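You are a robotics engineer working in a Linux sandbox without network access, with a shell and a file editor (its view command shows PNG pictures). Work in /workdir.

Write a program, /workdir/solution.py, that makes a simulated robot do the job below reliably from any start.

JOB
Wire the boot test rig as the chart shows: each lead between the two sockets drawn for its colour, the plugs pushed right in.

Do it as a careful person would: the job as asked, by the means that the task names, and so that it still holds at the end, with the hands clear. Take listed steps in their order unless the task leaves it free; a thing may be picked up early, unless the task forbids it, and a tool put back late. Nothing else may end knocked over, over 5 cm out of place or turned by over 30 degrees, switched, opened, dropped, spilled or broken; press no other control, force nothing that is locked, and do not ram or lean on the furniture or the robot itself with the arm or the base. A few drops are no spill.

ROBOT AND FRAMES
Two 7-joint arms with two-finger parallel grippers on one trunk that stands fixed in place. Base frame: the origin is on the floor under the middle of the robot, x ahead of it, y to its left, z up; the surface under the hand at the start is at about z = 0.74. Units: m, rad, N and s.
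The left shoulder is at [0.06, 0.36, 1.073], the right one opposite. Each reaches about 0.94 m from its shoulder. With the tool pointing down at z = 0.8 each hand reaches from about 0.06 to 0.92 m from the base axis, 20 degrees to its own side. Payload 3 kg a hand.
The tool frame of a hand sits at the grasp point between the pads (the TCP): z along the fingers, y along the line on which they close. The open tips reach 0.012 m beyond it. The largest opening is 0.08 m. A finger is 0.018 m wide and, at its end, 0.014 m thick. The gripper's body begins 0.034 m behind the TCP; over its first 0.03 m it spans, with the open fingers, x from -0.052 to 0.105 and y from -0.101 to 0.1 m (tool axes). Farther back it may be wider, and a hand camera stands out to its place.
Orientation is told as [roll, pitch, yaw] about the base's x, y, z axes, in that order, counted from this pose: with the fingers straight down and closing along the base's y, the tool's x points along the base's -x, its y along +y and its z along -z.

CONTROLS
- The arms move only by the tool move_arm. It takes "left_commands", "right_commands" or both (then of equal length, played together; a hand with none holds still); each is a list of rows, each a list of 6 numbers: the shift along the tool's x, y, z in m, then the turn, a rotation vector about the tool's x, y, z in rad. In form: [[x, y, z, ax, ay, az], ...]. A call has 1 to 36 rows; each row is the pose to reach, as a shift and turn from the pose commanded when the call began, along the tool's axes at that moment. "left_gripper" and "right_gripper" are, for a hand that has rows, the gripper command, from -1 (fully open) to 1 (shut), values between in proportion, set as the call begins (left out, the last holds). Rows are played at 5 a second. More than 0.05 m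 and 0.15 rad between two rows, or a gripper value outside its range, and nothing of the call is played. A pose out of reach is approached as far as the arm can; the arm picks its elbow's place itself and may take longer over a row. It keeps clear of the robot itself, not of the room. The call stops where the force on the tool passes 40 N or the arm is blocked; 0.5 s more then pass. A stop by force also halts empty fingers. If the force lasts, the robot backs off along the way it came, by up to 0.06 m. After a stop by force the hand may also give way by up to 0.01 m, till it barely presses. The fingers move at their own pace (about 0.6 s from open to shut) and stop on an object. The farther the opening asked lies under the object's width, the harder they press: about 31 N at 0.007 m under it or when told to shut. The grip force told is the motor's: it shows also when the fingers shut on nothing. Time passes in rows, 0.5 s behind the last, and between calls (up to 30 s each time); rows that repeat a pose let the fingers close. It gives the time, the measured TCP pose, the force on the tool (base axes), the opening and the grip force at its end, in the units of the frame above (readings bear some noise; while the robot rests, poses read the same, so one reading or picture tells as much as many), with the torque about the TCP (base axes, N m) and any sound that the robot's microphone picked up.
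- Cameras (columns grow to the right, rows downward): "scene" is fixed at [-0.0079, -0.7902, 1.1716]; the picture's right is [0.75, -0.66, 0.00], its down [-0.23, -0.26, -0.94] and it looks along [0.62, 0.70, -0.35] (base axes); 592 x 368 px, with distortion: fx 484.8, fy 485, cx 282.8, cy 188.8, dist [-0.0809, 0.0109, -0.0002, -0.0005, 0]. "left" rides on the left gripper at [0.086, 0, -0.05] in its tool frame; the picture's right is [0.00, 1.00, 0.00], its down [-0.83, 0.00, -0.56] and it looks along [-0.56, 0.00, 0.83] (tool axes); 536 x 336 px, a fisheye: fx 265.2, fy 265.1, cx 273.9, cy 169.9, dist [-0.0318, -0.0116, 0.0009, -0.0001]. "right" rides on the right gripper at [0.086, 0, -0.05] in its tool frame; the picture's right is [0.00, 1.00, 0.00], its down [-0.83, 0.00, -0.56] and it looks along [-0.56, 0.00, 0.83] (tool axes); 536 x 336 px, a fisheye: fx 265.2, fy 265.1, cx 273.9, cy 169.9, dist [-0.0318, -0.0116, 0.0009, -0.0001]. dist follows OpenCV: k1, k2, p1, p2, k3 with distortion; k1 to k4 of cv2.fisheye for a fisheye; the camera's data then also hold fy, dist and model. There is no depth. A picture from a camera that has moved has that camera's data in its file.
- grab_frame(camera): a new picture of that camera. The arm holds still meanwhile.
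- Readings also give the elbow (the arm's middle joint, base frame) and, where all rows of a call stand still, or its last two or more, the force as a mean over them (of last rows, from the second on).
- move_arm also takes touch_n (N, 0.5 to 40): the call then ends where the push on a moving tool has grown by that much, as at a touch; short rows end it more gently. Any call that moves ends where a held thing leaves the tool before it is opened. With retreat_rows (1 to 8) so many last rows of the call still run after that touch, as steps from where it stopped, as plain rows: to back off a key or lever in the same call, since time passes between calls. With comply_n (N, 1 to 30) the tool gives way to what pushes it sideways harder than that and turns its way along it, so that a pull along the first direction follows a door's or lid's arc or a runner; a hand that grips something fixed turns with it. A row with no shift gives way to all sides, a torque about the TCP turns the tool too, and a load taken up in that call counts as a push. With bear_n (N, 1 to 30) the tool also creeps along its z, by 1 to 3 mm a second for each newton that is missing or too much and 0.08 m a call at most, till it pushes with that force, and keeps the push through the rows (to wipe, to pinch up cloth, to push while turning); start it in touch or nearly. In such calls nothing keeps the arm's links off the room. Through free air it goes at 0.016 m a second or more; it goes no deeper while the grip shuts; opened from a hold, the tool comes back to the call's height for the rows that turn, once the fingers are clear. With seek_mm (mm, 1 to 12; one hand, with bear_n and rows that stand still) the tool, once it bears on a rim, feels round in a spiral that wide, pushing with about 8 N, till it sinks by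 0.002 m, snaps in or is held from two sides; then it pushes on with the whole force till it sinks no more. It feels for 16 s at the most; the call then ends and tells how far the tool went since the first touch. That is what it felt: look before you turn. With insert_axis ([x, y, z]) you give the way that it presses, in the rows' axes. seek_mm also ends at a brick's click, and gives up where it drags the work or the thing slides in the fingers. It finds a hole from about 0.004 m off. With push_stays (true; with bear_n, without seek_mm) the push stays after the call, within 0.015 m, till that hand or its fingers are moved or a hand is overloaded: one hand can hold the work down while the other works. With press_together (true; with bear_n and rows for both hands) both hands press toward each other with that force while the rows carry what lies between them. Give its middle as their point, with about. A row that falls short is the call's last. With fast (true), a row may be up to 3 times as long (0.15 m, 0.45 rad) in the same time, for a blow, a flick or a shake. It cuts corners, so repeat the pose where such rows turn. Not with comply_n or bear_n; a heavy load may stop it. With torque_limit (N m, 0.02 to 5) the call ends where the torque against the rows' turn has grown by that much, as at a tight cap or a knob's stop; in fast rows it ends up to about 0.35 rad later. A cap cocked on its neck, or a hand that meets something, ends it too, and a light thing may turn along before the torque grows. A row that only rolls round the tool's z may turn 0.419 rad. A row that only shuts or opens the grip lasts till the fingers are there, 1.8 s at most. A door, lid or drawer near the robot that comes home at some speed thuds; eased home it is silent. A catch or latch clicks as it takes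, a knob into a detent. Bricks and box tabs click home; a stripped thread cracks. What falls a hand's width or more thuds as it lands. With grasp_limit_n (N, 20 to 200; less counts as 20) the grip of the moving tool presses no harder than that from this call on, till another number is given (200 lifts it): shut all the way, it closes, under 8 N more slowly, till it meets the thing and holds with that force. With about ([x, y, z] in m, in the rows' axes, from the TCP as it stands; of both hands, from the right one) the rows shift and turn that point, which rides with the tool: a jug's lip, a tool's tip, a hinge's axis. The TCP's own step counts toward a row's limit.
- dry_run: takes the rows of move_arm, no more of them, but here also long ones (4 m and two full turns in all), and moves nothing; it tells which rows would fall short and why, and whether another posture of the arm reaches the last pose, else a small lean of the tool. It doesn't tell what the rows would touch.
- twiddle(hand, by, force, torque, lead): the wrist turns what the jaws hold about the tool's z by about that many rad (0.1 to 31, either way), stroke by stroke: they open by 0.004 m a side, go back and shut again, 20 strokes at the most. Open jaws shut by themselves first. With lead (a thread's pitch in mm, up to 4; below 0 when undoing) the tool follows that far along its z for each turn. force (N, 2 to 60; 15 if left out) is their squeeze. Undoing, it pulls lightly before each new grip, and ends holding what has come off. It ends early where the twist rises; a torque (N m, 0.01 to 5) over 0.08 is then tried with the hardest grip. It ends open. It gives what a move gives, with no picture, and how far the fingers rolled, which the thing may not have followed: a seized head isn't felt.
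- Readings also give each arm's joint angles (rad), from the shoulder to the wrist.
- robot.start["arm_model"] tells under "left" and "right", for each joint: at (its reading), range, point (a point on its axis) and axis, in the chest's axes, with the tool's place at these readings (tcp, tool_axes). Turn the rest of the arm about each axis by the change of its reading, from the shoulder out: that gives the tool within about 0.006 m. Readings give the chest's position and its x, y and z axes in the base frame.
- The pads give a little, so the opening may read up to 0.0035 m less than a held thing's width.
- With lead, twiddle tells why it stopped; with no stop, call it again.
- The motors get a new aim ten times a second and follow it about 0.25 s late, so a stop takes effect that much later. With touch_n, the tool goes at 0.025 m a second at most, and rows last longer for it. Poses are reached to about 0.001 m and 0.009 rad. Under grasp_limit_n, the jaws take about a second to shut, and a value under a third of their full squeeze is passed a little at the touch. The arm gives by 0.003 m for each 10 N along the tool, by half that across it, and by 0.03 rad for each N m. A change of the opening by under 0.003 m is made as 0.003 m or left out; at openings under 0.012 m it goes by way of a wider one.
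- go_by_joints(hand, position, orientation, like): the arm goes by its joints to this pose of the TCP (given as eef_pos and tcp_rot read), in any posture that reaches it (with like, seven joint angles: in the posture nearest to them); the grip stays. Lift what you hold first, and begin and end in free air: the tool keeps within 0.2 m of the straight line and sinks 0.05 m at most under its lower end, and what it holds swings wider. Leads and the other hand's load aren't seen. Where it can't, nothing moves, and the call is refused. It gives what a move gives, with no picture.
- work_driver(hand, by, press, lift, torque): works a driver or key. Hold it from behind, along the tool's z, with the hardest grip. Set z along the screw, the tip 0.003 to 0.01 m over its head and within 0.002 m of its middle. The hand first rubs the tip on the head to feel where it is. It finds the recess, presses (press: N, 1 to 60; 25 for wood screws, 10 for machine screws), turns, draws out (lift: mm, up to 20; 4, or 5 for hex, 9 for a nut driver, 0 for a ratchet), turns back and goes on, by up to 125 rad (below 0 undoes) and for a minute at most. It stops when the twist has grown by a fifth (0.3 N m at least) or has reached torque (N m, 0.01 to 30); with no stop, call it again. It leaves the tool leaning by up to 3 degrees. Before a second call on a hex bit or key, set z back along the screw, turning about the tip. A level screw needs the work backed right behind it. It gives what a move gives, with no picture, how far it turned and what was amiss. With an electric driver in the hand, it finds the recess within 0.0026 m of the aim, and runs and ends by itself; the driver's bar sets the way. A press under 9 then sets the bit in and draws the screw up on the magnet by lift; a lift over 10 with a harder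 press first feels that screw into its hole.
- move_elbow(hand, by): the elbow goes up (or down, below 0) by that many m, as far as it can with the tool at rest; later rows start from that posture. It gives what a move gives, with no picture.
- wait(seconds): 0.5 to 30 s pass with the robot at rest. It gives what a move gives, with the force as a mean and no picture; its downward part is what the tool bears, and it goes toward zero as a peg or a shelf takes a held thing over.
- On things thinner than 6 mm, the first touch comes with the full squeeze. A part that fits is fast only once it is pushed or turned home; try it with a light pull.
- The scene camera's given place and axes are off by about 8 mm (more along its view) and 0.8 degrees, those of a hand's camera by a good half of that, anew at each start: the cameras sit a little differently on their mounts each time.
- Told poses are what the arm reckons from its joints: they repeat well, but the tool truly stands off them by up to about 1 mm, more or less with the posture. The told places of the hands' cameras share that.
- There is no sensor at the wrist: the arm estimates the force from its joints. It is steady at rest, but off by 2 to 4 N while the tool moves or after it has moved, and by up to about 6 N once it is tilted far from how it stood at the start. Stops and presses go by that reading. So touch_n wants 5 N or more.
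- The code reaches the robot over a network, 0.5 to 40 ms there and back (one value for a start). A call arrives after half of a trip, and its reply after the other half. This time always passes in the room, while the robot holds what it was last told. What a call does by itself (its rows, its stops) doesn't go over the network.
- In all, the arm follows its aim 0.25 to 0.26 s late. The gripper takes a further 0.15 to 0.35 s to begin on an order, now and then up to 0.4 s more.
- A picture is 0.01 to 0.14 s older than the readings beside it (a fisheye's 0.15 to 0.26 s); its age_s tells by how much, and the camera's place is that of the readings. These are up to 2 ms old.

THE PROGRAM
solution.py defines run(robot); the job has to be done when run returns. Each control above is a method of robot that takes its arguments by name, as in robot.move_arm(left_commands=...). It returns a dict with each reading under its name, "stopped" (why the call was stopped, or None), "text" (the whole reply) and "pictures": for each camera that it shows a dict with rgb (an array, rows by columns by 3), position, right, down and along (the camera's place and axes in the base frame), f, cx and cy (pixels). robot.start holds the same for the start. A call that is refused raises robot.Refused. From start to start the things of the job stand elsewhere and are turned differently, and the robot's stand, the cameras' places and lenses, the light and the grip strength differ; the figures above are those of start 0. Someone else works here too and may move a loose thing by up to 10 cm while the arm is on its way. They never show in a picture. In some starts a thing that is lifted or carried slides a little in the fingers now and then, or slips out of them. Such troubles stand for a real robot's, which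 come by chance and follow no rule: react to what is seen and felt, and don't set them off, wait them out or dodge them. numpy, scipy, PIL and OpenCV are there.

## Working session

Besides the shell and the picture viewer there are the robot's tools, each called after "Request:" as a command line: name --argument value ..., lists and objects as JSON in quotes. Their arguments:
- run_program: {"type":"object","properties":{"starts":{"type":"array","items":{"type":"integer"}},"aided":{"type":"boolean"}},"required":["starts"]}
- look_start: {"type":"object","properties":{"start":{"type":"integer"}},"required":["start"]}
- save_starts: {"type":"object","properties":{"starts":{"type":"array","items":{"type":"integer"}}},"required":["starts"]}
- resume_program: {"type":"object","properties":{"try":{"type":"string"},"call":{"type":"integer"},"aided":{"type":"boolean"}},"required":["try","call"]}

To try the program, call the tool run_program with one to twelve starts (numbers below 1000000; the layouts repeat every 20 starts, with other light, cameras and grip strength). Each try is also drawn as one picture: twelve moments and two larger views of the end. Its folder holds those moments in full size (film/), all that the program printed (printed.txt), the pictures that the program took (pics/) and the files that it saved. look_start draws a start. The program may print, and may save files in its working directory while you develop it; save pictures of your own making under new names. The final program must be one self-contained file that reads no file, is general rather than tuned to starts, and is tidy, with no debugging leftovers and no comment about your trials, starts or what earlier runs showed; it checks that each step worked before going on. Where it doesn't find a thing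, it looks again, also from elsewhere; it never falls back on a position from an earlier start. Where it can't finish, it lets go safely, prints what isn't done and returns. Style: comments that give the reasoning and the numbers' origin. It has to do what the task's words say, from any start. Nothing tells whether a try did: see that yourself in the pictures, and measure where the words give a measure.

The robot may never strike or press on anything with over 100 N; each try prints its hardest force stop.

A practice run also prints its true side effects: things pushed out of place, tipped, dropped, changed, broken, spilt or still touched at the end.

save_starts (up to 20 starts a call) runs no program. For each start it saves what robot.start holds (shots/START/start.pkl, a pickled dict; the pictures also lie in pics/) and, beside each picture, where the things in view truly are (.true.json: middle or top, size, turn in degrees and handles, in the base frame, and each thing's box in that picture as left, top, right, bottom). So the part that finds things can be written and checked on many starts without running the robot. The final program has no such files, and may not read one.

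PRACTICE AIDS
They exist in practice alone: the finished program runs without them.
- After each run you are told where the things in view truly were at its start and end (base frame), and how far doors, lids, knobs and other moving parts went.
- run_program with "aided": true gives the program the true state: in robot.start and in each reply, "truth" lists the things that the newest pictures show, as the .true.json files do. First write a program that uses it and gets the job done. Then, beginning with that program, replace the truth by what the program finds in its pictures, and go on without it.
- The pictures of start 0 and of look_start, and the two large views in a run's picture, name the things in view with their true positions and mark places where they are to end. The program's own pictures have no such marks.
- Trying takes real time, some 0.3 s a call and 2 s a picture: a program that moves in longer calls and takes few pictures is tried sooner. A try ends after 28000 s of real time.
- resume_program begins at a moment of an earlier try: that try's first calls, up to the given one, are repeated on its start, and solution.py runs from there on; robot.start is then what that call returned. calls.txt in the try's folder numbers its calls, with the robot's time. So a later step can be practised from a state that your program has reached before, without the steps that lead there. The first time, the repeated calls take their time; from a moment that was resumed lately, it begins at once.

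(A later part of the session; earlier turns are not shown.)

```bash
cd /workdir && cat src/f_job.py
```

```text
# ----------------------------------------------------------------------------
# The job.
# ----------------------------------------------------------------------------

FLUSH = 0.002  # a plug that stands out less is home: twice the error of the measurement
DETENT = 0.0055  # a plug resists over its last 3.5 mm; the grip may be 2 mm off
PUSH_LIMIT = 35.0  # N: plugs take up to 25, friction adds to that, and the arm stops at 40
GLIDE_LIMIT = 12.0  # N before the detent, where only a wedged pin resists
GRIP_HOLDS = 18.0  # N; the pads slide along a plug from about 22
SIDE_GIVE = 0.00015  # m by which the arm gives to 1 N across the tool
RUBBING = 8.0  # N: a pin that runs free takes less
STALLS = 6  # so many steps without headway end a push
SLIDE = 0.04  # an instrument may slide back so far toward the rail: 1 cm under what the job allows
LOOP_HEIGHT = 0.25  # the middle of the longest wired lead reaches 0.2 m from the sockets
SURE = 0.8  # plugs in plain view score 0.9 to 1.2, doubled cables up to 0.75
NEARER_HAND = {"black": "left", "red": "right", "yellow": "left", "white": "right"}
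SUNK = 0.0018  # a light tap takes a pin 2.5 mm or more into its socket; on the rim, taps agree to 0.5 mm
# Taps, in mm to the left and up. A socket takes a pin that is 1.2 mm off, and the height is the less sure.
TAPS = ((4.5, 0), (0, 0), (0, 2), (0, -2), (-1.8, 1), (1.8, 1), (-1.8, -1), (1.8, -1), (0, 4), (0, -4),
        (-1.8, 3), (1.8, 3), (-1.8, -3), (1.8, -3), (-3.6, 0), (3.6, -2), (-3.6, -2), (0, -6), (0, 6))
DROOP = 0.0007  # by so much the arm sinks when it begins to push

# A loose plug with the two maps that show it, and the sockets that it may go to.
Sighting = namedtuple("Sighting", "overview bench plug sockets")


class Job:
    def __init__(self, robot):
        self.rig = Rig()
        self.hands = {side: Hand(robot, side, self.rig) for side in ("left", "right")}
        self.hand = self.hands["right"]
        self.pushed = set()  # the sockets whose plug has snapped in or stood a full push
        self.home = set()  # the sockets whose plug was seen to sit flush
        self.slid = dict.fromkeys(CASES, 0.0)  # how far back the pushes have moved each instrument
        self.tried = []  # (means, place) of each try at the present plug

    def use(self, hand):
        """One hand works at a time; the other waits aside."""
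        if hand is not self.hand:
            self.hand.park()
            self.hand = hand

    # --- Looking -------------------------------------------------------------

    def find_instruments(self, names):
        """Searches from over the bench's middle, then from other sides; returns the pictures."""
        views, missing = [], list(names)
        for x, y in ((0.38, -0.03), (0.45, 0.10), (0.30, -0.18), (0.50, -0.10), (0.30, 0.15)):
            views.append(self.hand.look_from(np.array([x, y, 1.05]), 0.0, np.radians(12)))
            missing = [name for name in missing if not self.rig.search(views[-1], name)]
            if not missing:
                return views
        raise Setback(f"not found: {', '.join(missing)}")

    def calibrate(self, hand):
        """Pictures from above and from three sides tell the camera's turn from its shift."""
        self.use(hand)
        for _ in range(3):
            views = self.find_instruments(CASES)
            middle, yaw = self.rig.point("ammeter", -0.08 * hand.sign, SOCKET_HEIGHT), self.rig.front()[1]
            views.append(hand.look_from(middle - 0.15 * heading(yaw) + 0.26 * UP, yaw, np.radians(-20)))
            for turn in (0.8, 0.0, -0.8):
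                way = yaw + turn * hand.sign
                views.append(hand.look_from(middle - 0.15 * heading(way) + 0.16 * UP, way, np.radians(8)))
            if self.rig.calibrate(views, hand.mount) < 0.5:
                self.rig.learn_faces(views)
                return
            hand.mount[:] = 0
        raise Setback(f"the {hand.side} camera can't be calibrated")

    def overview(self):
        """Maps the bench from its front edge to the panels, and follows the instruments."""
        middle, yaw = self.rig.front()
        view = self.hand.look_from(middle + turned(yaw) @ [-0.23, 0.0, 0.35], yaw, np.radians(-10))
        for name in CASES:
            self.rig.follow(view, name)
        return BenchMap(view, self.rig, middle - 0.16 * heading(yaw), 0.24, 0.42)

    def close_view(self, point):
        """Maps the bench from straight over a point, where a thing's height does not shift it."""
        yaw = self.rig.front()[1]
        view = self.hand.look_from(point + turned(yaw) @ [-0.02, 0.0, 0.23], yaw, np.radians(-22))
        return BenchMap(view, self.rig, point, 0.18, 0.22)

    def order(self):
        """The order of the leads, so that a wired one covers as little of the loose ones as may be.

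        Yet a lead that lies on another goes before it, or it would be dragged off the bench.
        """
        overview = self.overview()

        def lies_on(light, dark):
            contacts = overview.contacts(light, dark)
            return len(contacts) and self.close_view(np.median(contacts, axis=0)).lies_on(light, dark)

        right = ["white", "red"] if lies_on("white", "red") else ["red", "white"]
        if lies_on("yellow", "black"):
            after_red = right.index("red") + 1
            return [*right[:after_red], "yellow", "black", *right[after_red:]]
        return ["black", *right, "yellow"]

    def sight_plugs(self, colour, count):
        """Looks closely at up to so many loose plugs in turn, first at the one farther from the panels."""
        overview = self.overview()
        plugs = overview.plugs(colour)
        middle, yaw = self.rig.front()
        for out, left in ((0.07, 0.0), (0.07, 0.17), (0.07, -0.17), (0.22, 0.3), (0.22, -0.3), (0.25, 0.0)):
            if plugs and plugs[0].score > SURE:
                break
            plugs = distinct(plugs + self.close_view(middle + turned(yaw) @ [-out, left, 0.0]).plugs(colour))
        for rough in sorted(plugs[:count], key=lambda plug: (plug.score < SURE, plug.middle @ heading(yaw))):
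            bench = self.close_view(rough.middle)
            near = [plug for plug in bench.plugs(colour) if np.linalg.norm(plug.middle - rough.middle) < 0.025]
            if near:
                yield Sighting(overview, bench, near[0], self.sockets_for(near[0], [p for p in plugs[:count] if p is not rough]))

    def sockets_for(self, plug, others):
        """The lead's empty sockets, the better one for this plug first."""
        sockets = self.unwired(plug.colour)
        # The lead keeps its U: seen along the pins, the left plug goes to the left socket.
        if others and (others[0].middle - plug.middle) @ turned(plug.yaw)[:, 1] > 0:
            return sockets[::-1]
        return sockets

    def gap(self, socket, colour):
        """How far the plug stands out of this socket, or None. A cable may cross one line of sight, so there are three."""
        gaps = []
        for back, left in ((0.12, 0.05), (0.12, -0.05), (0.08, 0.03)):  # aside: a plug that lies under the socket doesn't count
            mouth, yaw = self.rig.mouth(socket)
            view = self.hand.look_from(mouth + turned(yaw) @ [-back, left * self.hand.sign, 0.17], yaw, np.radians(-5))
            self.follow(view, socket)
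            gaps += {plug_gap(view, self.rig, socket, colour)} - {None}
            if gaps and (min(gaps) < FLUSH or socket not in self.pushed):
                break
        return min(gaps, default=None)

    def follow(self, view, socket):
        if not self.rig.follow(view, socket[0]):
            raise Setback(f"the {socket[0]} is not in sight")

    # --- Taking a plug -------------------------------------------------------

    def reachable(self, plans):
        """The first plan whose first two poses a hand reaches, or None. That hand is then the one in use."""
        for hand in sorted(self.hands.values(), key=lambda hand: hand is not self.hand) if plans else ():
            self.use(hand)
            for plan in plans:
                if hand.reaches(*plan[:2]):
                    return plan
        return None

    def choose(self, means, plans, apart):
        """The same among the plans that begin so far from earlier tries, which would fail in the same way."""
        fresh = (plan for plan in plans
                 if all(means != tried or np.linalg.norm(plan[0][:2] - place) > apart for tried, place in self.tried))
        plan = self.reachable(list(islice(fresh, 6)))
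        if plan:
            self.tried.append((means, plan[0][:2]))
        return plan

    def lower(self, pose, opening):
        """Brings the fingers down to a pose; slowly from the height at which the hand could meet something."""
        hand = self.hand
        pose = hand.wound(pose)
        hand.go(*hand.way_over(pose), rest=1, **hand.fingers(opening))
        hand.go(pose, step=CREEP, touch_n=TOUCH)

    def touch_down(self, pose, opening, height=-0.006):
        """Sinks to this height, or till it feels the bench: the arm's height is up to 2.5 mm off. Returns the height."""
        hand = self.hand
        self.lower(raised(pose, 0.014), opening)
        hand.move(hand.wound(raised(pose, height)), step=0.0012, touch_n=LIGHT_TOUCH)
        hand.ease(-UP)
        height = hand.pose()[2] - pose[2]
        if height > 0.0065:
            raise Setback("a finger came down on something thicker than a cable")
        return height

    def let_go(self, opening):
        """Opens the fingers and draws them up; wider if they are caught."""
        hand = self.hand
        for extra in (0.0, 0.015):
            hand.set_opening(min(opening + extra, FULL_OPENING))
            if not hand.move(hand.over(hand.pose()), step=CREEP, touch_n=SNAG):
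                break
        self.withdraw()

    def withdraw(self):
        """Rises slowly till no wired lead could follow: one that hangs on a finger would drag the instruments.

        If one holds the hand back, moves along the jaws' line, each way in turn, strip it off.
        """
        hand = self.hand
        low = hand.pose()
        for left in (0.0, 0.08, -0.08, 0.16, -0.16):
            if left:
                hand.move(low, low + np.r_[left * turned(low[3])[:, 1], 0, 0], step=CREEP, touch_n=SNAG)
            over = hand.over(hand.pose())
            high = np.r_[over[0] - 0.04, over[1], self.rig.table_z + LOOP_HEIGHT, over[3:]]  # a stretched arm can't rise
            if hand.move(over, high, step=CREEP, touch_n=SNAG, **hand.fingers(FULL_OPENING)) in (None, OUT_OF_REACH):
                return
        hand.move(low, step=CREEP, touch_n=SNAG)
        raise Caught(f"a lead hangs on the {hand.side} hand")

    def lay_down(self, pose):
        """Lets go 4 mm over the bench, a cable's thickness. Slowly at the end: the plug may get under the fingers.

        The jaws open wide, since a cable that springs up between them would hang on the ledge over a pad.
        """
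        hand = self.hand
        pose = hand.wound(pose)
        if hand.move(*hand.way_over(pose), step=CREEP, touch_n=SNAG):
            pose = self.way_down(pose[2])
        if not hand.move(raised(pose, 0.018), step=CREEP, touch_n=SNAG):
            hand.move(raised(pose, 0.004), step=0.0015, touch_n=LIGHT_TOUCH)
        hand.ease(-UP)
        self.let_go(FULL_OPENING)

    def way_down(self, height):
        """Where a lead that holds the hand back can be laid: under it, or as far before that as the hand needs."""
        pose, away = self.hand.pose(), np.r_[-heading(self.rig.front()[1]), 0, 0]
        pose[2] = height
        while self.rig.hand_clearance(pose, FULL_OPENING) < HAND_GAP:
            pose += 0.005 * away
        self.hand.move(raised(pose, max(self.hand.pose()[2] - height, 0.018)), step=CREEP, touch_n=SNAG)
        return pose

    def rake(self, sighting):
        """Draws a plug away from the panels if the hand has no room over it; says whether it did."""
        _, bench, plug, _ = sighting
        plan = grip_clearance(self.rig, plug) < HAND_GAP and self.choose("rake", rakes(bench, plug), 0.012)
        if not plan:
            return False
        hand, (start, end) = self.hand, plan
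        self.touch_down(start, 0.0)
        stroke = raised(hand.pose(), 0.001)
        hand.move(stroke, stroke + end - start, step=CREEP, touch_n=TOUCH)
        # Away from the plug before rising, so as not to roll it.
        hand.move(advanced(raised(hand.pose(), 0.004), 0.004), step=0.01)
        hand.move(hand.over(hand.pose()), step=0.02)
        return True

    def shift(self, means, plans):
        """Pinches a lead and lays it down elsewhere, by the first of these plans that works; says whether any did."""
        plan = self.choose(means, plans, 0.03)
        if not plan:
            return False
        hand, (pinch, release, width) = self.hand, plan
        # A body is taken over the top of any cable beside it.
        self.touch_down(pinch, opening_for(width), CABLE_WIDTH + 0.0005 if width > CABLE_WIDTH else -0.006)
        if not 0.001 < hand.set_opening(0.0) < width + 0.0015:
            raise Setback("the fingers missed the lead, or caught another one too")
        self.lay_down(release)
        return True

    def tow(self, sighting, pinches):
        """Lifts a plug out by its body or cable and lays it before its socket; says whether it did."""
        overview, bench, plug, sockets = sighting
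        return self.shift("tow", tows(overview, plug, sockets[0], pinches(bench, plug)))

    # --- Plugging in ---------------------------------------------------------

    def socket_pose(self, socket, colour, back=0.0):
        """The pose at which a gripped plug's body is so far before its socket."""
        mouth, yaw = self.rig.mouth(socket)
        return advanced(on_bench(mouth - UP * SHAPES[colour].height / 2, yaw, LEAN), -GRIP_BACK - back)

    def check_hold(self, colour):
        """The pads give 1 to 3.5 mm; a cable caught beside the plug, or a flat plug's roll, adds more."""
        if not -0.0035 < self.hand.reading("gripper_width") - SHAPES[colour].width < 0.0:
            raise Setback(f"the {colour} plug is not held properly")

    def short_of(self, socket, reach):
        """How far the TCP, which is home at reach from the panel, still has to go."""
        mouth, yaw = self.rig.mouth(socket)
        return (mouth - self.hand.pose()[:3]) @ heading(yaw) - reach

    def follow_slide(self, socket):
        """Follows an instrument that the hand is moving, and adds up how far back it has gone."""
        name = socket[0]
        before = self.rig.poses[name]
        self.rig.follow(self.hand.view(), name, sliding=True)
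        self.slid[name] += (self.rig.poses[name] - before)[:2] @ heading(before[2])[:2]

    def press(self, socket, colour, reach):
        """Pushes the plug on till it snaps in; says whether it got as far as the detent.

        The arm sags sideways under a push, and that wedges a pin: so each step gives
        way to the side load, and a pin that rubs all the same is twisted to and fro.
        """
        hand, stalls, aimed = self.hand, 0, self.rig.mouth(socket)[1]
        for _ in range(60):
            if self.short_of(socket, reach) < -0.001 and not hand.snapped:
                self.follow_slide(socket)
            short, (mouth, yaw) = self.short_of(socket, reach), self.rig.mouth(socket)
            push, left, up = hand.push(turned(yaw))
            # Still beyond home under a hard push: the fingers are sliding along the plug, toward the panel.
            if hand.snapped or stalls == STALLS or short < (-0.001 if push > GRIP_HOLDS else -0.005):
                break
            ahead = min(0.003, ((PUSH_LIMIT if short < DETENT else GLIDE_LIMIT) - push) * GIVE)
            # An instrument turns as it slides; the hand turns with it, by what exceeds the error of a sighting.
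            turn = np.clip(yaw - aimed, -0.04, 0.04) if abs(yaw - aimed) > 0.02 else 0.0
            aimed += turn
            twist = SHAPES[colour].twist if push > RUBBING else 0.0
            if hand.shove(turned(yaw) @ [ahead, -SIDE_GIVE * left, -SIDE_GIVE * up], turn, twist, mouth):
                break
            stalls = stalls + 1 if (stalls or ahead < 0.001) and self.short_of(socket, reach) > short - 0.0005 else 0
        hand.ease(heading(hand.pose()[3]))
        if hand.snapped or stalls == STALLS and self.short_of(socket, reach) < FLUSH:
            self.pushed.add(socket)
        return hand.snapped or self.short_of(socket, reach) < DETENT

    def draw_back(self, socket, colour, reach):
        """Returns an instrument that has slid far. A plug that was stiff enough to push it also holds enough to draw it."""
        hand, name = self.hand, socket[0]
        if self.slid[name] < SLIDE or not hand.snapped:
            return
        self.follow_slide(socket)
        reach += self.short_of(socket, reach)
        for _ in range(20):
            yaw = self.rig.mouth(socket)[1]
            push, left, up = hand.push(turned(yaw))
            if self.slid[name] < SLIDE / 2 or -push > GRIP_HOLDS:
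                break
            hand.shove(turned(yaw) @ [-0.003, -SIDE_GIVE * left, -SIDE_GIVE * up])
            self.follow_slide(socket)
            if self.short_of(socket, reach) > FLUSH:  # the plug gave way instead
                hand.snapped = False
                self.pushed.discard(socket)
                self.press(socket, colour, reach)
                return
        hand.ease(-heading(hand.pose()[3]))

    def feel_in(self, home, shape):
        """Taps round the aim till the pin goes in deeper than on the rim, which the first tap finds.

        Returns how much sooner than expected the pin met the rim, or None if it found no way in.
        """
        hand = self.hand
        waiting, depths = list(TAPS), {}
        while waiting:
            tap = waiting.pop(0)
            aim = home + np.r_[turned(home[3]) @ [0.0, *tap] / 1000, 0, 0]
            clear = advanced(aim, min(depths.values()) - 0.003 if depths else -shape.pin - 0.007)
            if depths:
                hand.go(advanced(hand.pose(), (clear - hand.pose())[:3] @ heading(home[3])), clear, step=0.004, rest=1)
            else:
                hand.go(clear, step=CREEP, rest=1, touch_n=TOUCH)
            hand.move(advanced(aim, 0.003), step=0.001, touch_n=LIGHT_TOUCH)
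            depths[tap] = (hand.pose() - home)[:3] @ heading(home[3])
            deepest = max(depths, key=depths.get)
            if hand.snapped or depths[tap] > min(depths.values()) + SUNK:
                return -shape.pin - np.median([depth for depth in depths.values() if depth < depths[tap]] or [-shape.pin])
            if depths[deepest] > min(depths.values()) + SUNK:
                del depths[deepest]
                waiting.insert(0, deepest)
        return None

    def level_pin(self, socket, home):
        """A socket found well over the aim shows a plug that lay nose down, tipped over its body's front edge."""
        pose, mouth = self.hand.pose(), self.rig.mouth(socket)[0]
        tilt = min((pose[2] - home[2] - 0.0005) / BANANA.pin, 0.2)  # at 0.25 the pin would lie on the bench
        if tilt > 0.09:  # less may be the error of the socket's height
            swung = mouth + Rotation.from_rotvec(-tilt * turned(pose[3])[:, 1]).apply(pose[:3] - mouth)
            self.hand.move(np.r_[swung, pose[3], pose[4] + tilt], step=0.001, touch_n=TOUCH)

    def insert(self, socket, colour, low):
        """Carries a plug that sits so low in the fingers to its socket, and pushes it in."""
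        hand, shape = self.hand, SHAPES[colour]
        hand.go(*hand.way_over(self.socket_pose(socket, colour, 0.08)), step=CREEP, touch_n=SNAG, rest=2)
        self.check_hold(colour)
        self.follow(hand.view(), socket)
        # A second look from near by, where the arm's error is that of the push.
        hand.go(hand.wound(raised(self.socket_pose(socket, colour, 0.045), 0.03)), step=0.015, rest=2)
        self.follow(hand.view(), socket)
        home = hand.wound(raised(self.socket_pose(socket, colour), low + DROOP))
        hand.go(advanced(home, -shape.pin - 0.015), step=CREEP, touch_n=TOUCH)
        self.check_hold(colour)
        hand.snapped = False
        sooner = self.feel_in(home, shape)
        if sooner is not None:
            self.level_pin(socket, home)
        if sooner is None or not self.press(socket, colour, GRIP_BACK + sooner):
            hand.shove(-0.02 * heading(home[3]), twist=shape.twist, pivot=self.rig.mouth(socket)[0])
            hand.move(advanced(hand.pose(), -0.02), step=CREEP)
            raise Setback(f"the {colour} plug did not go into its socket")
        self.draw_back(socket, colour, GRIP_BACK + sooner)
        self.rig.filled.add(socket)
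        self.let_go(opening_for(shape.width) + 0.003)

    def push_home(self, socket, colour, gap):
        """Shuts the fingers round the sleeve, where they bear on the body's shoulder and can't slide."""
        mouth, yaw = self.rig.mouth(socket)
        shape = SHAPES[colour]
        edge = tool_axes(yaw, LEAN) @ [-FINGER_WIDTH / 2, 0.0, FINGER_TIP]  # the tips' front edge
        sag = 0.4 * min(gap, 0.008)  # the tail of a plug that is part way in hangs down
        pose = np.r_[mouth - edge - heading(yaw) * (gap + shape.length + 0.002) - sag * UP, yaw, LEAN]
        if not self.reachable([(pose, advanced(pose, gap + 0.01))]):
            raise Setback(f"no hand reaches the {colour} plug")
        self.lower(pose, 0.024)
        self.hand.set_opening(0.0)
        self.hand.snapped = False
        self.press(socket, colour, edge @ heading(yaw) + shape.length)
        self.let_go(0.024)

    def check_socket(self, socket, colour):
        """A plug is home if it looks flush, and has snapped in or stood a full push on its shoulder."""
        self.home.discard(socket)
        for pushes_left in (2, 1, 0):
            gap = self.gap(socket, colour)
            if gap is None:
                self.rig.filled.discard(socket)
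                self.pushed.discard(socket)
                raise Setback(f"the {colour} plug is not in its socket")
            self.rig.filled.add(socket)
            if gap < FLUSH and socket in self.pushed:
                self.home.add(socket)
                return
            if pushes_left:
                self.push_home(socket, colour, max(gap, 0.0035))
        raise Setback(f"the {colour} plug stands out by {1000 * gap:.0f} mm")

    def plug_in(self, sighting, room=ROOM):
        """Takes a plug from where it lies to a socket; says whether it could be gripped there."""
        overview, bench, plug, sockets = sighting
        colour = plug.colour
        plan = self.choose("grip", ((grip, self.socket_pose(socket, colour, -SLIDE), free, socket)
                                    for grip, free in grips(bench, plug, room) for socket in sockets), 0.012)
        if not plan:
            return False
        hand, (grip, _, free, socket) = self.hand, plan
        height = self.touch_down(grip, opening_for(SHAPES[colour].width))
        hand.set_opening(0.0)
        self.check_hold(colour)
        try:
            if free is not grip:
                hand.go(hand.pose() + free - grip, step=CREEP, touch_n=TOUCH)
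            # Up to 3 mm, the height is the arm's error; beyond that, a finger stood on a cable.
            self.insert(socket, colour, height if height > 0.003 else 0.0)
        except Setback:
            self.lay_down(grip_pose(resting_place(overview, colour, socket)))
            raise
        self.tried.clear()
        self.check_socket(socket, colour)
        return True

    def advance(self, colour):
        """One step toward wiring this lead; says whether there was any to take."""
        sockets = self.unwired(colour)
        for socket in self.rig.filled.intersection(sockets):
            self.check_socket(socket, colour)
            return True
        sightings = []
        for sighting in self.sight_plugs(colour, len(sockets)):
            if self.plug_in(sighting):
                return True
            sightings.append(sighting)
        from_under, by_body, by_neck, by_cable, by_any = (partial(self.tow, pinches=pinches) for pinches in (
            underpass_pinches, body_pinches, partial(cable_pinches, farthest=NECK), cable_pinches,
            partial(cable_pinches, room=0.0)))
        # A pinched cable may keep a kink, and any tow swings the lead's other plug about if that is loose.
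        gentle = (from_under, by_body, by_neck)
        gentle = (self.rake, *gentle) if len(sockets) == 2 else (*gentle, self.rake)
        # The last two put up with a finger that comes down on another cable.
        rough = (by_cable, partial(self.plug_in, room=0.0), by_any)
        return (any(step(sighting) for means in (gentle, rough) for sighting in sightings for step in means)
                or self.shift("haul", hauls(self.overview(), colour)))

    def recover(self):
        """Lets go of anything and rises, so that the next step starts afresh."""
        if self.hand.pose()[2] < self.rig.table_z + TRAVEL_HEIGHT - 0.005:
            self.let_go(0.025)

    def attempt(self, step, *arguments):
        """What the step returns; True after a setback, since another try may help."""
        try:
            return step(*arguments)
        except (Setback, self.hand.robot.Refused) as setback:
            print(f"Trying again: {setback}")
            self.recover()
            return True

    def unwired(self, colour):
        return [socket for socket in CHART[colour] if socket not in self.home]

    def wire_lead(self, colour):
        """Up to ten steps. If there seems to be none to take, it looks once more."""
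        self.tried.clear()
        for step in range(10):
            if not self.unwired(colour):
                return
            if step == 0:
                self.use(self.hands[NEARER_HAND[colour]])
            if not any(self.attempt(self.advance, colour) for _ in range(2)):
                return

    def wire(self):
        for hand in self.hands.values():
            self.calibrate(hand)
        order = self.order()
        # A lead that resists is left for the next round: by then the others lie differently.
        for _ in range(3):
            for colour in order:
                self.wire_lead(colour)
            # Work on one lead may have loosened another.
            for colour, sockets in CHART.items():
                for socket in self.rig.filled.intersection(sockets):
                    self.attempt(self.check_socket, socket, colour)
            if not any(map(self.unwired, CHART)):
                return

    def finish(self):
        """Does as much of the job as can be done, and takes the hand away."""
        try:
            self.wire()
        except (Setback, self.hand.robot.Refused) as setback:
            print(f"Giving up: {setback}")
            self.recover()
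        self.hand.park()


def run(robot):
    job = Job(robot)
    try:
        job.finish()
    except Caught as caught:
        print(f"Stopping with the jaws open: {caught}")
    missing = [f"{colour} into {name} {label}" for colour in CHART for name, label in job.unwired(colour)]
    print("Not done: " + ", ".join(missing) if missing else "All eight plugs are home.")
```

```bash
cd /workdir && cat src/d_hand.py; cat dev/hook.py; cat dev/mk.sh
```

```text
# ----------------------------------------------------------------------------
# The arms. A pose is (x, y, z, yaw, lean) of the TCP.
# ----------------------------------------------------------------------------

TRAVEL_HEIGHT = 0.135  # of the TCP: all of the hand then passes 2 cm over the supply
TOUCH = 10.0  # N; the force reading is up to 6 N off in a moving, tilted hand
LIGHT_TOUCH = 6.0  # N; enough at 5 mm/s, and too little to slide an instrument
SNAG = 8.0  # N on a carried lead: more than the reading drifts, less than drags an instrument
CREEP = 0.005  # m a row: the 0.025 m/s that a call with touch_n goes at most
GIVE = 0.00035  # m by which the arm gives to 1 N along a plug or the fingers
OUT_OF_REACH = "out of reach"


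def raised(pose, by):
    return pose + [0, 0, by, 0, 0]


def advanced(pose, by):
    return pose + np.r_[by * heading(pose[3]), 0, 0]


class Hand:
    """One arm, its gripper and its camera."""

    def __init__(self, robot, side, rig):
        self.robot, self.side, self.rig = robot, side, rig
        self.sign = 1 if side == "left" else -1
        self.mount = np.zeros(6)
        self.reply = robot.start
        self.yaw = 0.0  # counted on through whole turns, as the wrist winds up
        self.snapped = False

    def reading(self, name):
        return np.array(self.reply[f"{self.side}_{name}"])

    def axes(self):
        return Rotation.from_euler("xyz", self.reading("tcp_rot")).as_matrix() @ tool_axes(0, 0)

    def pose(self):
        _, left, fingers = self.axes().T
        yaw = self.yaw + wrapped(np.arctan2(-left[0], left[1]) - self.yaw)
        return np.r_[self.reading("eef_pos"), yaw, np.arctan2(fingers @ heading(yaw), -fingers[2])]

    def wound(self, pose):
        """The same pose, its yaw nearest to the middle of the wrist's range."""
        middle = np.arctan2(pose[1] - 0.36 * self.sign, pose[0] - 0.06) - self.sign * np.pi / 4
        return np.r_[pose[:3], middle + wrapped(pose[3] - middle), pose[4]]

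    def track(self, goals, step, turn):
        """(place, axes, yaw) for each row from the measured pose through the goals."""
        now = self.pose()
        roll = Rotation.from_matrix(tool_axes(*now[3:]).T @ self.axes()).as_rotvec()
        track = []
        for goal in goals:
            way = goal - now
            count = 1 + int(max(np.linalg.norm(way[:3]) / step, (np.linalg.norm(way[3:]) + np.linalg.norm(roll)) / turn))
            for share in np.arange(1, count + 1) / count:
                pose = now + share * way
                track.append((pose[:3], tool_axes(*pose[3:]) @ Rotation.from_rotvec((1 - share) * roll).as_matrix(), pose[3]))
            now, roll = goal, np.zeros(3)
        return track

    def rows(self, track, place, axes):
        """The track as rows of move_arm; turns are counted on beyond half a turn."""
        rows, last = [], np.zeros(3)
        for to, turned_to, _ in track:
            turn = Rotation.from_matrix(axes.T @ turned_to).as_rotvec()
            long_way = turn * (1 - 2 * np.pi / max(np.linalg.norm(turn), 1e-6))
            last = min(turn, long_way, key=lambda turn: np.linalg.norm(turn - last))
            rows.append(np.r_[(to - place) @ axes, last].tolist())
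        return {f"{self.side}_commands": rows}

    def play(self, **arguments):
        """One call of move_arm; returns why it stopped, or None."""
        self.reply = self.robot.move_arm(**arguments)
        self.snapped |= "snap" in str(self.reply.get("heard"))
        return self.reply["stopped"]

    def move(self, *goals, step=0.04, rest=0, **options):
        """Goes through the goals and rests so many rows; returns why it stopped, or None."""
        track = self.track(goals, step, 3 * step if step > 0.03 else 0.1)
        track += track[-1:] * rest
        place, axes = self.reading("eef_pos"), self.axes()
        while track:
            size = 36 if abs(track[:36][-1][2] - self.yaw) < 2.5 else 20  # a call turns by less than half a turn
            part, track = track[:size], track[size:]
            stopped = self.play(**self.rows(part, place, axes), **options)
            place, axes, self.yaw = part[-1]
            if not stopped and np.linalg.norm(self.reading("eef_pos") - place) > 0.012:
                stopped = OUT_OF_REACH
            if stopped:
                return stopped
        return None

    def go(self, *goals, **options):
        stopped = self.move(*goals, **options)
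        if stopped:
            raise Setback(f"the {self.side} hand stopped: {stopped}")

    def hold_still(self, rows, **options):
        return self.play(**{f"{self.side}_commands": [[0.0] * 6] * rows}, **options)

    def shove(self, shift, turn=0.0, twist=0.0, pivot=None):
        """Shifts the commanded pose, so that a push that is on stays on.

        About the pivot, the hand meanwhile turns, and twists to and fro round its heading.
        """
        pose, axes = self.pose(), self.axes()
        shares = np.linspace(0.0, 1.0, 9 if twist else 3)[1:, None]
        turns = shares * turn * UP + twist * np.sin(2 * np.pi * shares) * heading(pose[3])
        shifts = shares * shift + (0.0 if pivot is None else np.cross(turns, pose[:3] - pivot))
        return self.play(**{f"{self.side}_commands": np.c_[shifts @ axes, turns @ axes].tolist()})

    def push(self, way):
        """The force with which the hand pushes that way."""
        return -self.reading("wrist_force") @ way

    def ease(self, way):
        """Takes back a push, all but the 3 N that the reading may be off, so that the hand won't spring."""
        if self.push(way) > 5.0:
            self.shove(-way * (self.push(way) - 3.0) * GIVE)

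    def fingers(self, opening):
        """The argument of move_arm for this opening."""
        return {f"{self.side}_gripper": float(1 - 2 * opening / FULL_OPENING)}

    def set_opening(self, opening):
        """Moves the fingers, which take up to 1.3 s, and returns their opening."""
        self.hold_still(4, **self.fingers(opening))
        return float(self.reading("gripper_width"))

    def over(self, pose):
        """The pose, raised to the travelling height if it is lower."""
        return raised(pose, max(0.0, self.rig.table_z + TRAVEL_HEIGHT - pose[2]))

    def way_over(self, goal):
        """Straight up, which is always clear, and across to over the goal."""
        return [self.over(self.pose()), self.over(self.wound(goal))]

    def reaches(self, *goals):
        """Whether the arm gets to each of these poses in turn, by way of the travelling height."""
        way = [self.over(self.pose())]
        for goal in map(self.wound, goals):
            way += [self.over(goal), goal, self.over(goal)]
        rows = self.rows(self.track(way[:-1], 0.3, 0.9), self.reading("eef_pos"), self.axes())
        try:
            return "every row is in reach" in self.robot.dry_run(**rows)["text"]
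        except self.robot.Refused:
            return False

    def view(self):
        reply = self.robot.grab_frame(camera=self.side)
        self.snapped |= "snap" in str(reply.get("heard"))
        return View(reply["pictures"][self.side], self.mount, float(self.reading("gripper_width")))

    def look_from(self, camera, yaw, lean):
        """A picture from there, or from as near as the arm gets. Two rows of rest outlast its age."""
        goal = np.r_[camera - tool_axes(yaw, lean) @ CAMERA, yaw, lean]
        if self.move(*self.way_over(goal), rest=2, **self.fingers(FULL_OPENING)):
            self.hold_still(2)
        return self.view()

    def park(self):
        """Goes aside, and into a middling posture: the elbow wanders during long work."""
        aside = np.array([0.38, 0.6 * self.sign, 1.03, 0.0, 0.0])
        while np.linalg.norm(aside[:2] - self.robot.start["pictures"]["scene"]["position"][:2]) < 0.2:
            aside[1] -= 0.01 * self.sign  # twice the hand's half width from the scene camera
        self.move(self.over(self.pose()))
        # Toward the trunk first: a stretched arm can't rise.
        self.move(self.pose() + [min(0.0, 0.5 - self.pose()[0]), 0, 0, 0, 0], aside)
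        if max(abs(self.reading("joint angles")[[2, 4]])) > 0.7:
            try:
                self.reply = self.robot.go_by_joints(hand=self.side, position=aside[:3].tolist(), orientation=[0.0] * 3,
                                                     like=[-0.6, -0.4, 0.0, 2.6, 0.0, 1.0, -0.6])
                self.yaw = 0.0
            except self.robot.Refused:
                pass

# ================= dev hooks =================
import pickle as _pk, traceback as _tb, time as _tm, builtins as _bi
_LOG=open('log.txt','w')
def log(*a): _bi.print(*a,file=_LOG,flush=True)
def print(*a): log('PRINT',*a); _bi.print(*a) if not str(a[0]).startswith('Trying') else None
_NM={'bench supply':'supply','ammeter':'ammeter','boot dock':'dock'}
class _P:
    def __init__(s,r): s.r=r; s.start=r.start; s.Refused=r.Refused; s.n=0; s.k=0; s.truth=[]; s.t=0; s.tag=''
    def __getattr__(s,name):
        def f(**k):
            s.k+=1
            if s.t>_CAP: raise RuntimeError('dev time cap')
            try: o=getattr(s.r,name)(**k)
            except s.r.Refused as e: log('REFUSED',name,e); raise
            if name=='grab_frame':
                c=k['camera']; s.truth=o.get('truth',[]); j=_J[0]
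                fn=f's{s.n:03d}_{c}_{s.tag}'; s.n+=1
                _pk.dump(dict(pic=o['pictures'][c],truth=s.truth,cam=c,mount=j.hands[c].mount.copy(),rig={k:({n:tuple(f) for n,f in v.items()} if k=='faces' else v) for k,v in j.rig.__dict__.items()},last={k:v for k,v in j.hands[c].reply.items() if k!='pictures'}),open(fn+'.pkl','wb')); log(f'  #{s.k} PIC',fn)
                if s.tag=='insert':
                    p=j.hand.pose()
                    for t in s.truth:
                        if 'plug' in t['name'] and np.linalg.norm(t['centre']-p[:3])<0.03: log('  inhand',np.round((t['centre']-p[:3])@turned(p[3])*1000-([6.5,0,-10.7] if 'white' in t['name'] else [9.5,0,-8.7]),1),t['tilt'])
            elif name=='dry_run':
                if 'every' not in o['text']: log('  dry',o['text'][:130])
            else:
                h=k.get('hand') or('left' if 'left_commands' in k else 'right'); s.t=o['time']
                ex={a:(round(float(b),2) if isinstance(b,float) else b) for a,b in k.items() if 'commands' not in a and a not in('insert_axis','like','position','orientation')}
                log(f"  #{s.k} {s.t:.1f} {h[0]} n{len(k.get(h+'_commands',[]))} {ex or ''} p{o[h+'_eef_pos']} r{np.round(o[h+'_tcp_rot'],2).tolist()} F{o[h+'_wrist_force']} T{o[h+'_torque']} w{o[h+'_gripper_width']} {'HEARD '+str(o['heard']) if o.get('heard') else ''} {('STOP '+o['stopped'].split('; the comm')[0].replace('the force on the tool changed by as much as was asked','touch').replace('stopped in row ','').replace(' hand)',')')) if o['stopped'] else ''}")
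            return o
        return f
_CAP=1500; _J=[None]; _R=[None]
def _fmt(x):
    if isinstance(x,Plug): return f'<{x.colour} {np.round(x.middle[:2],3).tolist()} {np.degrees(x.yaw):.0f} s{x.score:.2f} n{0 if x.cable is None else len(x.cable)}{_err(x)}>'
    if isinstance(x,Hand): return x.side
    if isinstance(x,(BenchMap,View,Rig)): return ''
    if isinstance(x,np.ndarray): return str(np.round(x,3).tolist())
    if isinstance(x,(list,tuple)): return '('+' '.join(map(_fmt,x))+')'
    if isinstance(x,(float,np.floating)): return f'{x:.4f}'
    return str(x)
def _err(p):
    T=[t for t in _R[0].truth if t['name'].startswith(p.colour) and 'plug' in t['name']]
    if not T or p.cable is None: return ''
    t=min(T,key=lambda t:np.linalg.norm(t['centre']-p.middle)); d=(t['centre']-p.middle)@turned(p.yaw)*1000-[0 if p.colour=='white' else 3.5,0,0]
    return f" err {d[0]:.1f} {d[1]:.1f} z{d[2]:.1f} {(np.degrees(p.yaw)-t['yaw'])%180-90:.0f}d t{t['tilt']}"
def _tpose(n):
    for t in _R[0].truth:
        if _NM.get(t['name'])==n: a=np.radians(t['yaw']+90); return np.r_[(np.array(t['centre'])-0.08*heading(a))[:2],a]
def _wrap(o,name,pre=True,post=False,tag=False,extra=None):
    f=getattr(o,name) if not isinstance(o,dict) else o[name]
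    def g(*a,**k):
        if pre: log(name.upper(),*[_fmt(x) for x in a[1:]])
        if tag: _R[0].tag=name
        r=f(*a,**k)
        if post: log(' ',name,*([] if pre else [_fmt(x) for x in a[1:]]),'->',_fmt(r),extra(a,r) if extra else '')
        return r
    if isinstance(o,dict): o[name]=g
    else: setattr(o,name,g)
def _fe(a,r):
    rig,n=a[0],a[2]; t=_tpose(n)
    if t is None or n not in rig.poses: return f'{_LK[0]:.2f} dz {(rig.levels.get(n,0.74)-0.74)*1000:.1f}'
    d=np.r_[(t-rig.poses[n])[:2],0]@turned(t[2])*1000
    return f'{_LK[0]:.2f} dz {(rig.levels.get(n,0.74)-0.74)*1000:.1f} err {d[0]:.1f} {d[1]:.1f} {np.degrees(t[2]-rig.poses[n][2]):.1f}d'
def _ge(a,r):
    j,so,c=a; t=_tpose(so[0]); T=[t for t in _R[0].truth if t['name'].startswith(c) and 'plug' in t['name']]
    if t is None or not T: return ''
    m=panel_points(t,0.74,CASES[so[0]].marks[so[1]].right,0.034); p=min(T,key=lambda t:np.linalg.norm(t['centre']-m))
    return 'true '+str(np.round((m-p['centre'])@turned(t[2])*1000-[14.5 if c=='white' else 11.5,0,0],1).tolist())
for _n in('calibrate','overview','close_view','insert'): _wrap(Job,_n,tag=True)
for _n in('advance','push_home','lay_down','touch_down'): _wrap(Job,_n)
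_wrap(Job,'press',post=True,tag=True)
def _tac(name):
    f=getattr(Job,name)
    def g(j,s,**k):
        ks=' '.join(str(v) if isinstance(v,float) else getattr(v,'__name__',None) or str(v.keywords) for v in k.values())
        _TAG[0]=f"{name.upper()} {_fmt(s.plug)} {_fmt(s.sockets)} {ks}"
        r=f(j,s,**k)
        if not r: log('  no',name,_fmt(s.plug),ks,'clear %.3f room %.3f'%(grip_clearance(j.rig,s.plug),room_at(s.bench,s.plug,pinch_ground(SHAPES[s.plug.colour].width))))
        return r
    setattr(Job,name,g)
_TAG=['']
for _n in('plug_in','rake','tow'): _tac(_n)
_ch=Job.choose
def _nch(j,means,*a):
    r=_ch(j,means,*a)
    if r: log('FETCH '+_fmt(r[0][:2]) if means=='haul' else _TAG[0],j.hand.side,_fmt(r[3])+(' back' if r[2] is not r[0] else '') if len(r)>3 else '')
    elif means=='haul': log('FETCH none')
    return r
Job.choose=_nch
_wrap(Job,'gap',pre=False,post=True,tag=True,extra=_ge)
_wrap(globals(),'plug_gap',pre=False,post=True)
_oo=Job.order
def _no(j): r=_oo(j); log('PRINT order',*r); return r
Job.order=_no
_wrap(Job,'way_down'); _wrap(Job,'withdraw'); _wrap(Job,'draw_back',pre=False,post=True,extra=lambda a,r:_fmt(list(a[0].slid.values())))
for _n in('follow','search'): _wrap(Rig,_n,pre=False,post=True,extra=_fe)
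_wrap(Rig,'calibrate',pre=False,post=True)
_LK=[0]; _ff=Rig._fit_face
def _nf(*a): r=_ff(*a); _LK[0]=r[0]; return r
Rig._fit_face=_nf
_fi=Job.feel_in
def _nfi(j,home,shape):
    log('FEEL_IN',_fmt(home)); h=j.hand; r=_fi(j,home,shape); log('  felt',r is not None,np.round((h.pose()-home)[:3]@turned(home[3])*1000+[shape.pin*1000,0,0],1)); return r
Job.feel_in=_nfi
_oi=Job.__init__
def _ni(s,r): _oi(s,r); _J[0]=s
Job.__init__=_ni
_run=run
def run(robot):
    _R[0]=_P(robot); t0=_tm.process_time()
    try: _run(_R[0])
    except Exception: log(_tb.format_exc()); _bi.print(_tb.format_exc()[-60:])
    log('END sim',_R[0].t,'calls',_R[0].k,'cpu',round(_tm.process_time()-t0))
#!/bin/bash
# mk.sh [final]
cd /workdir; python - "$@" <<'P'
import glob,sys
s='\n'.join(open(f).read().rstrip('\n')+'\n' for f in sorted(glob.glob('src/*.py')))
if 'final' not in sys.argv: s+=open('dev/hook.py').read()
open('solution.py','w').write(s); compile(s,'s','exec')
P
wc -l solution.py
```

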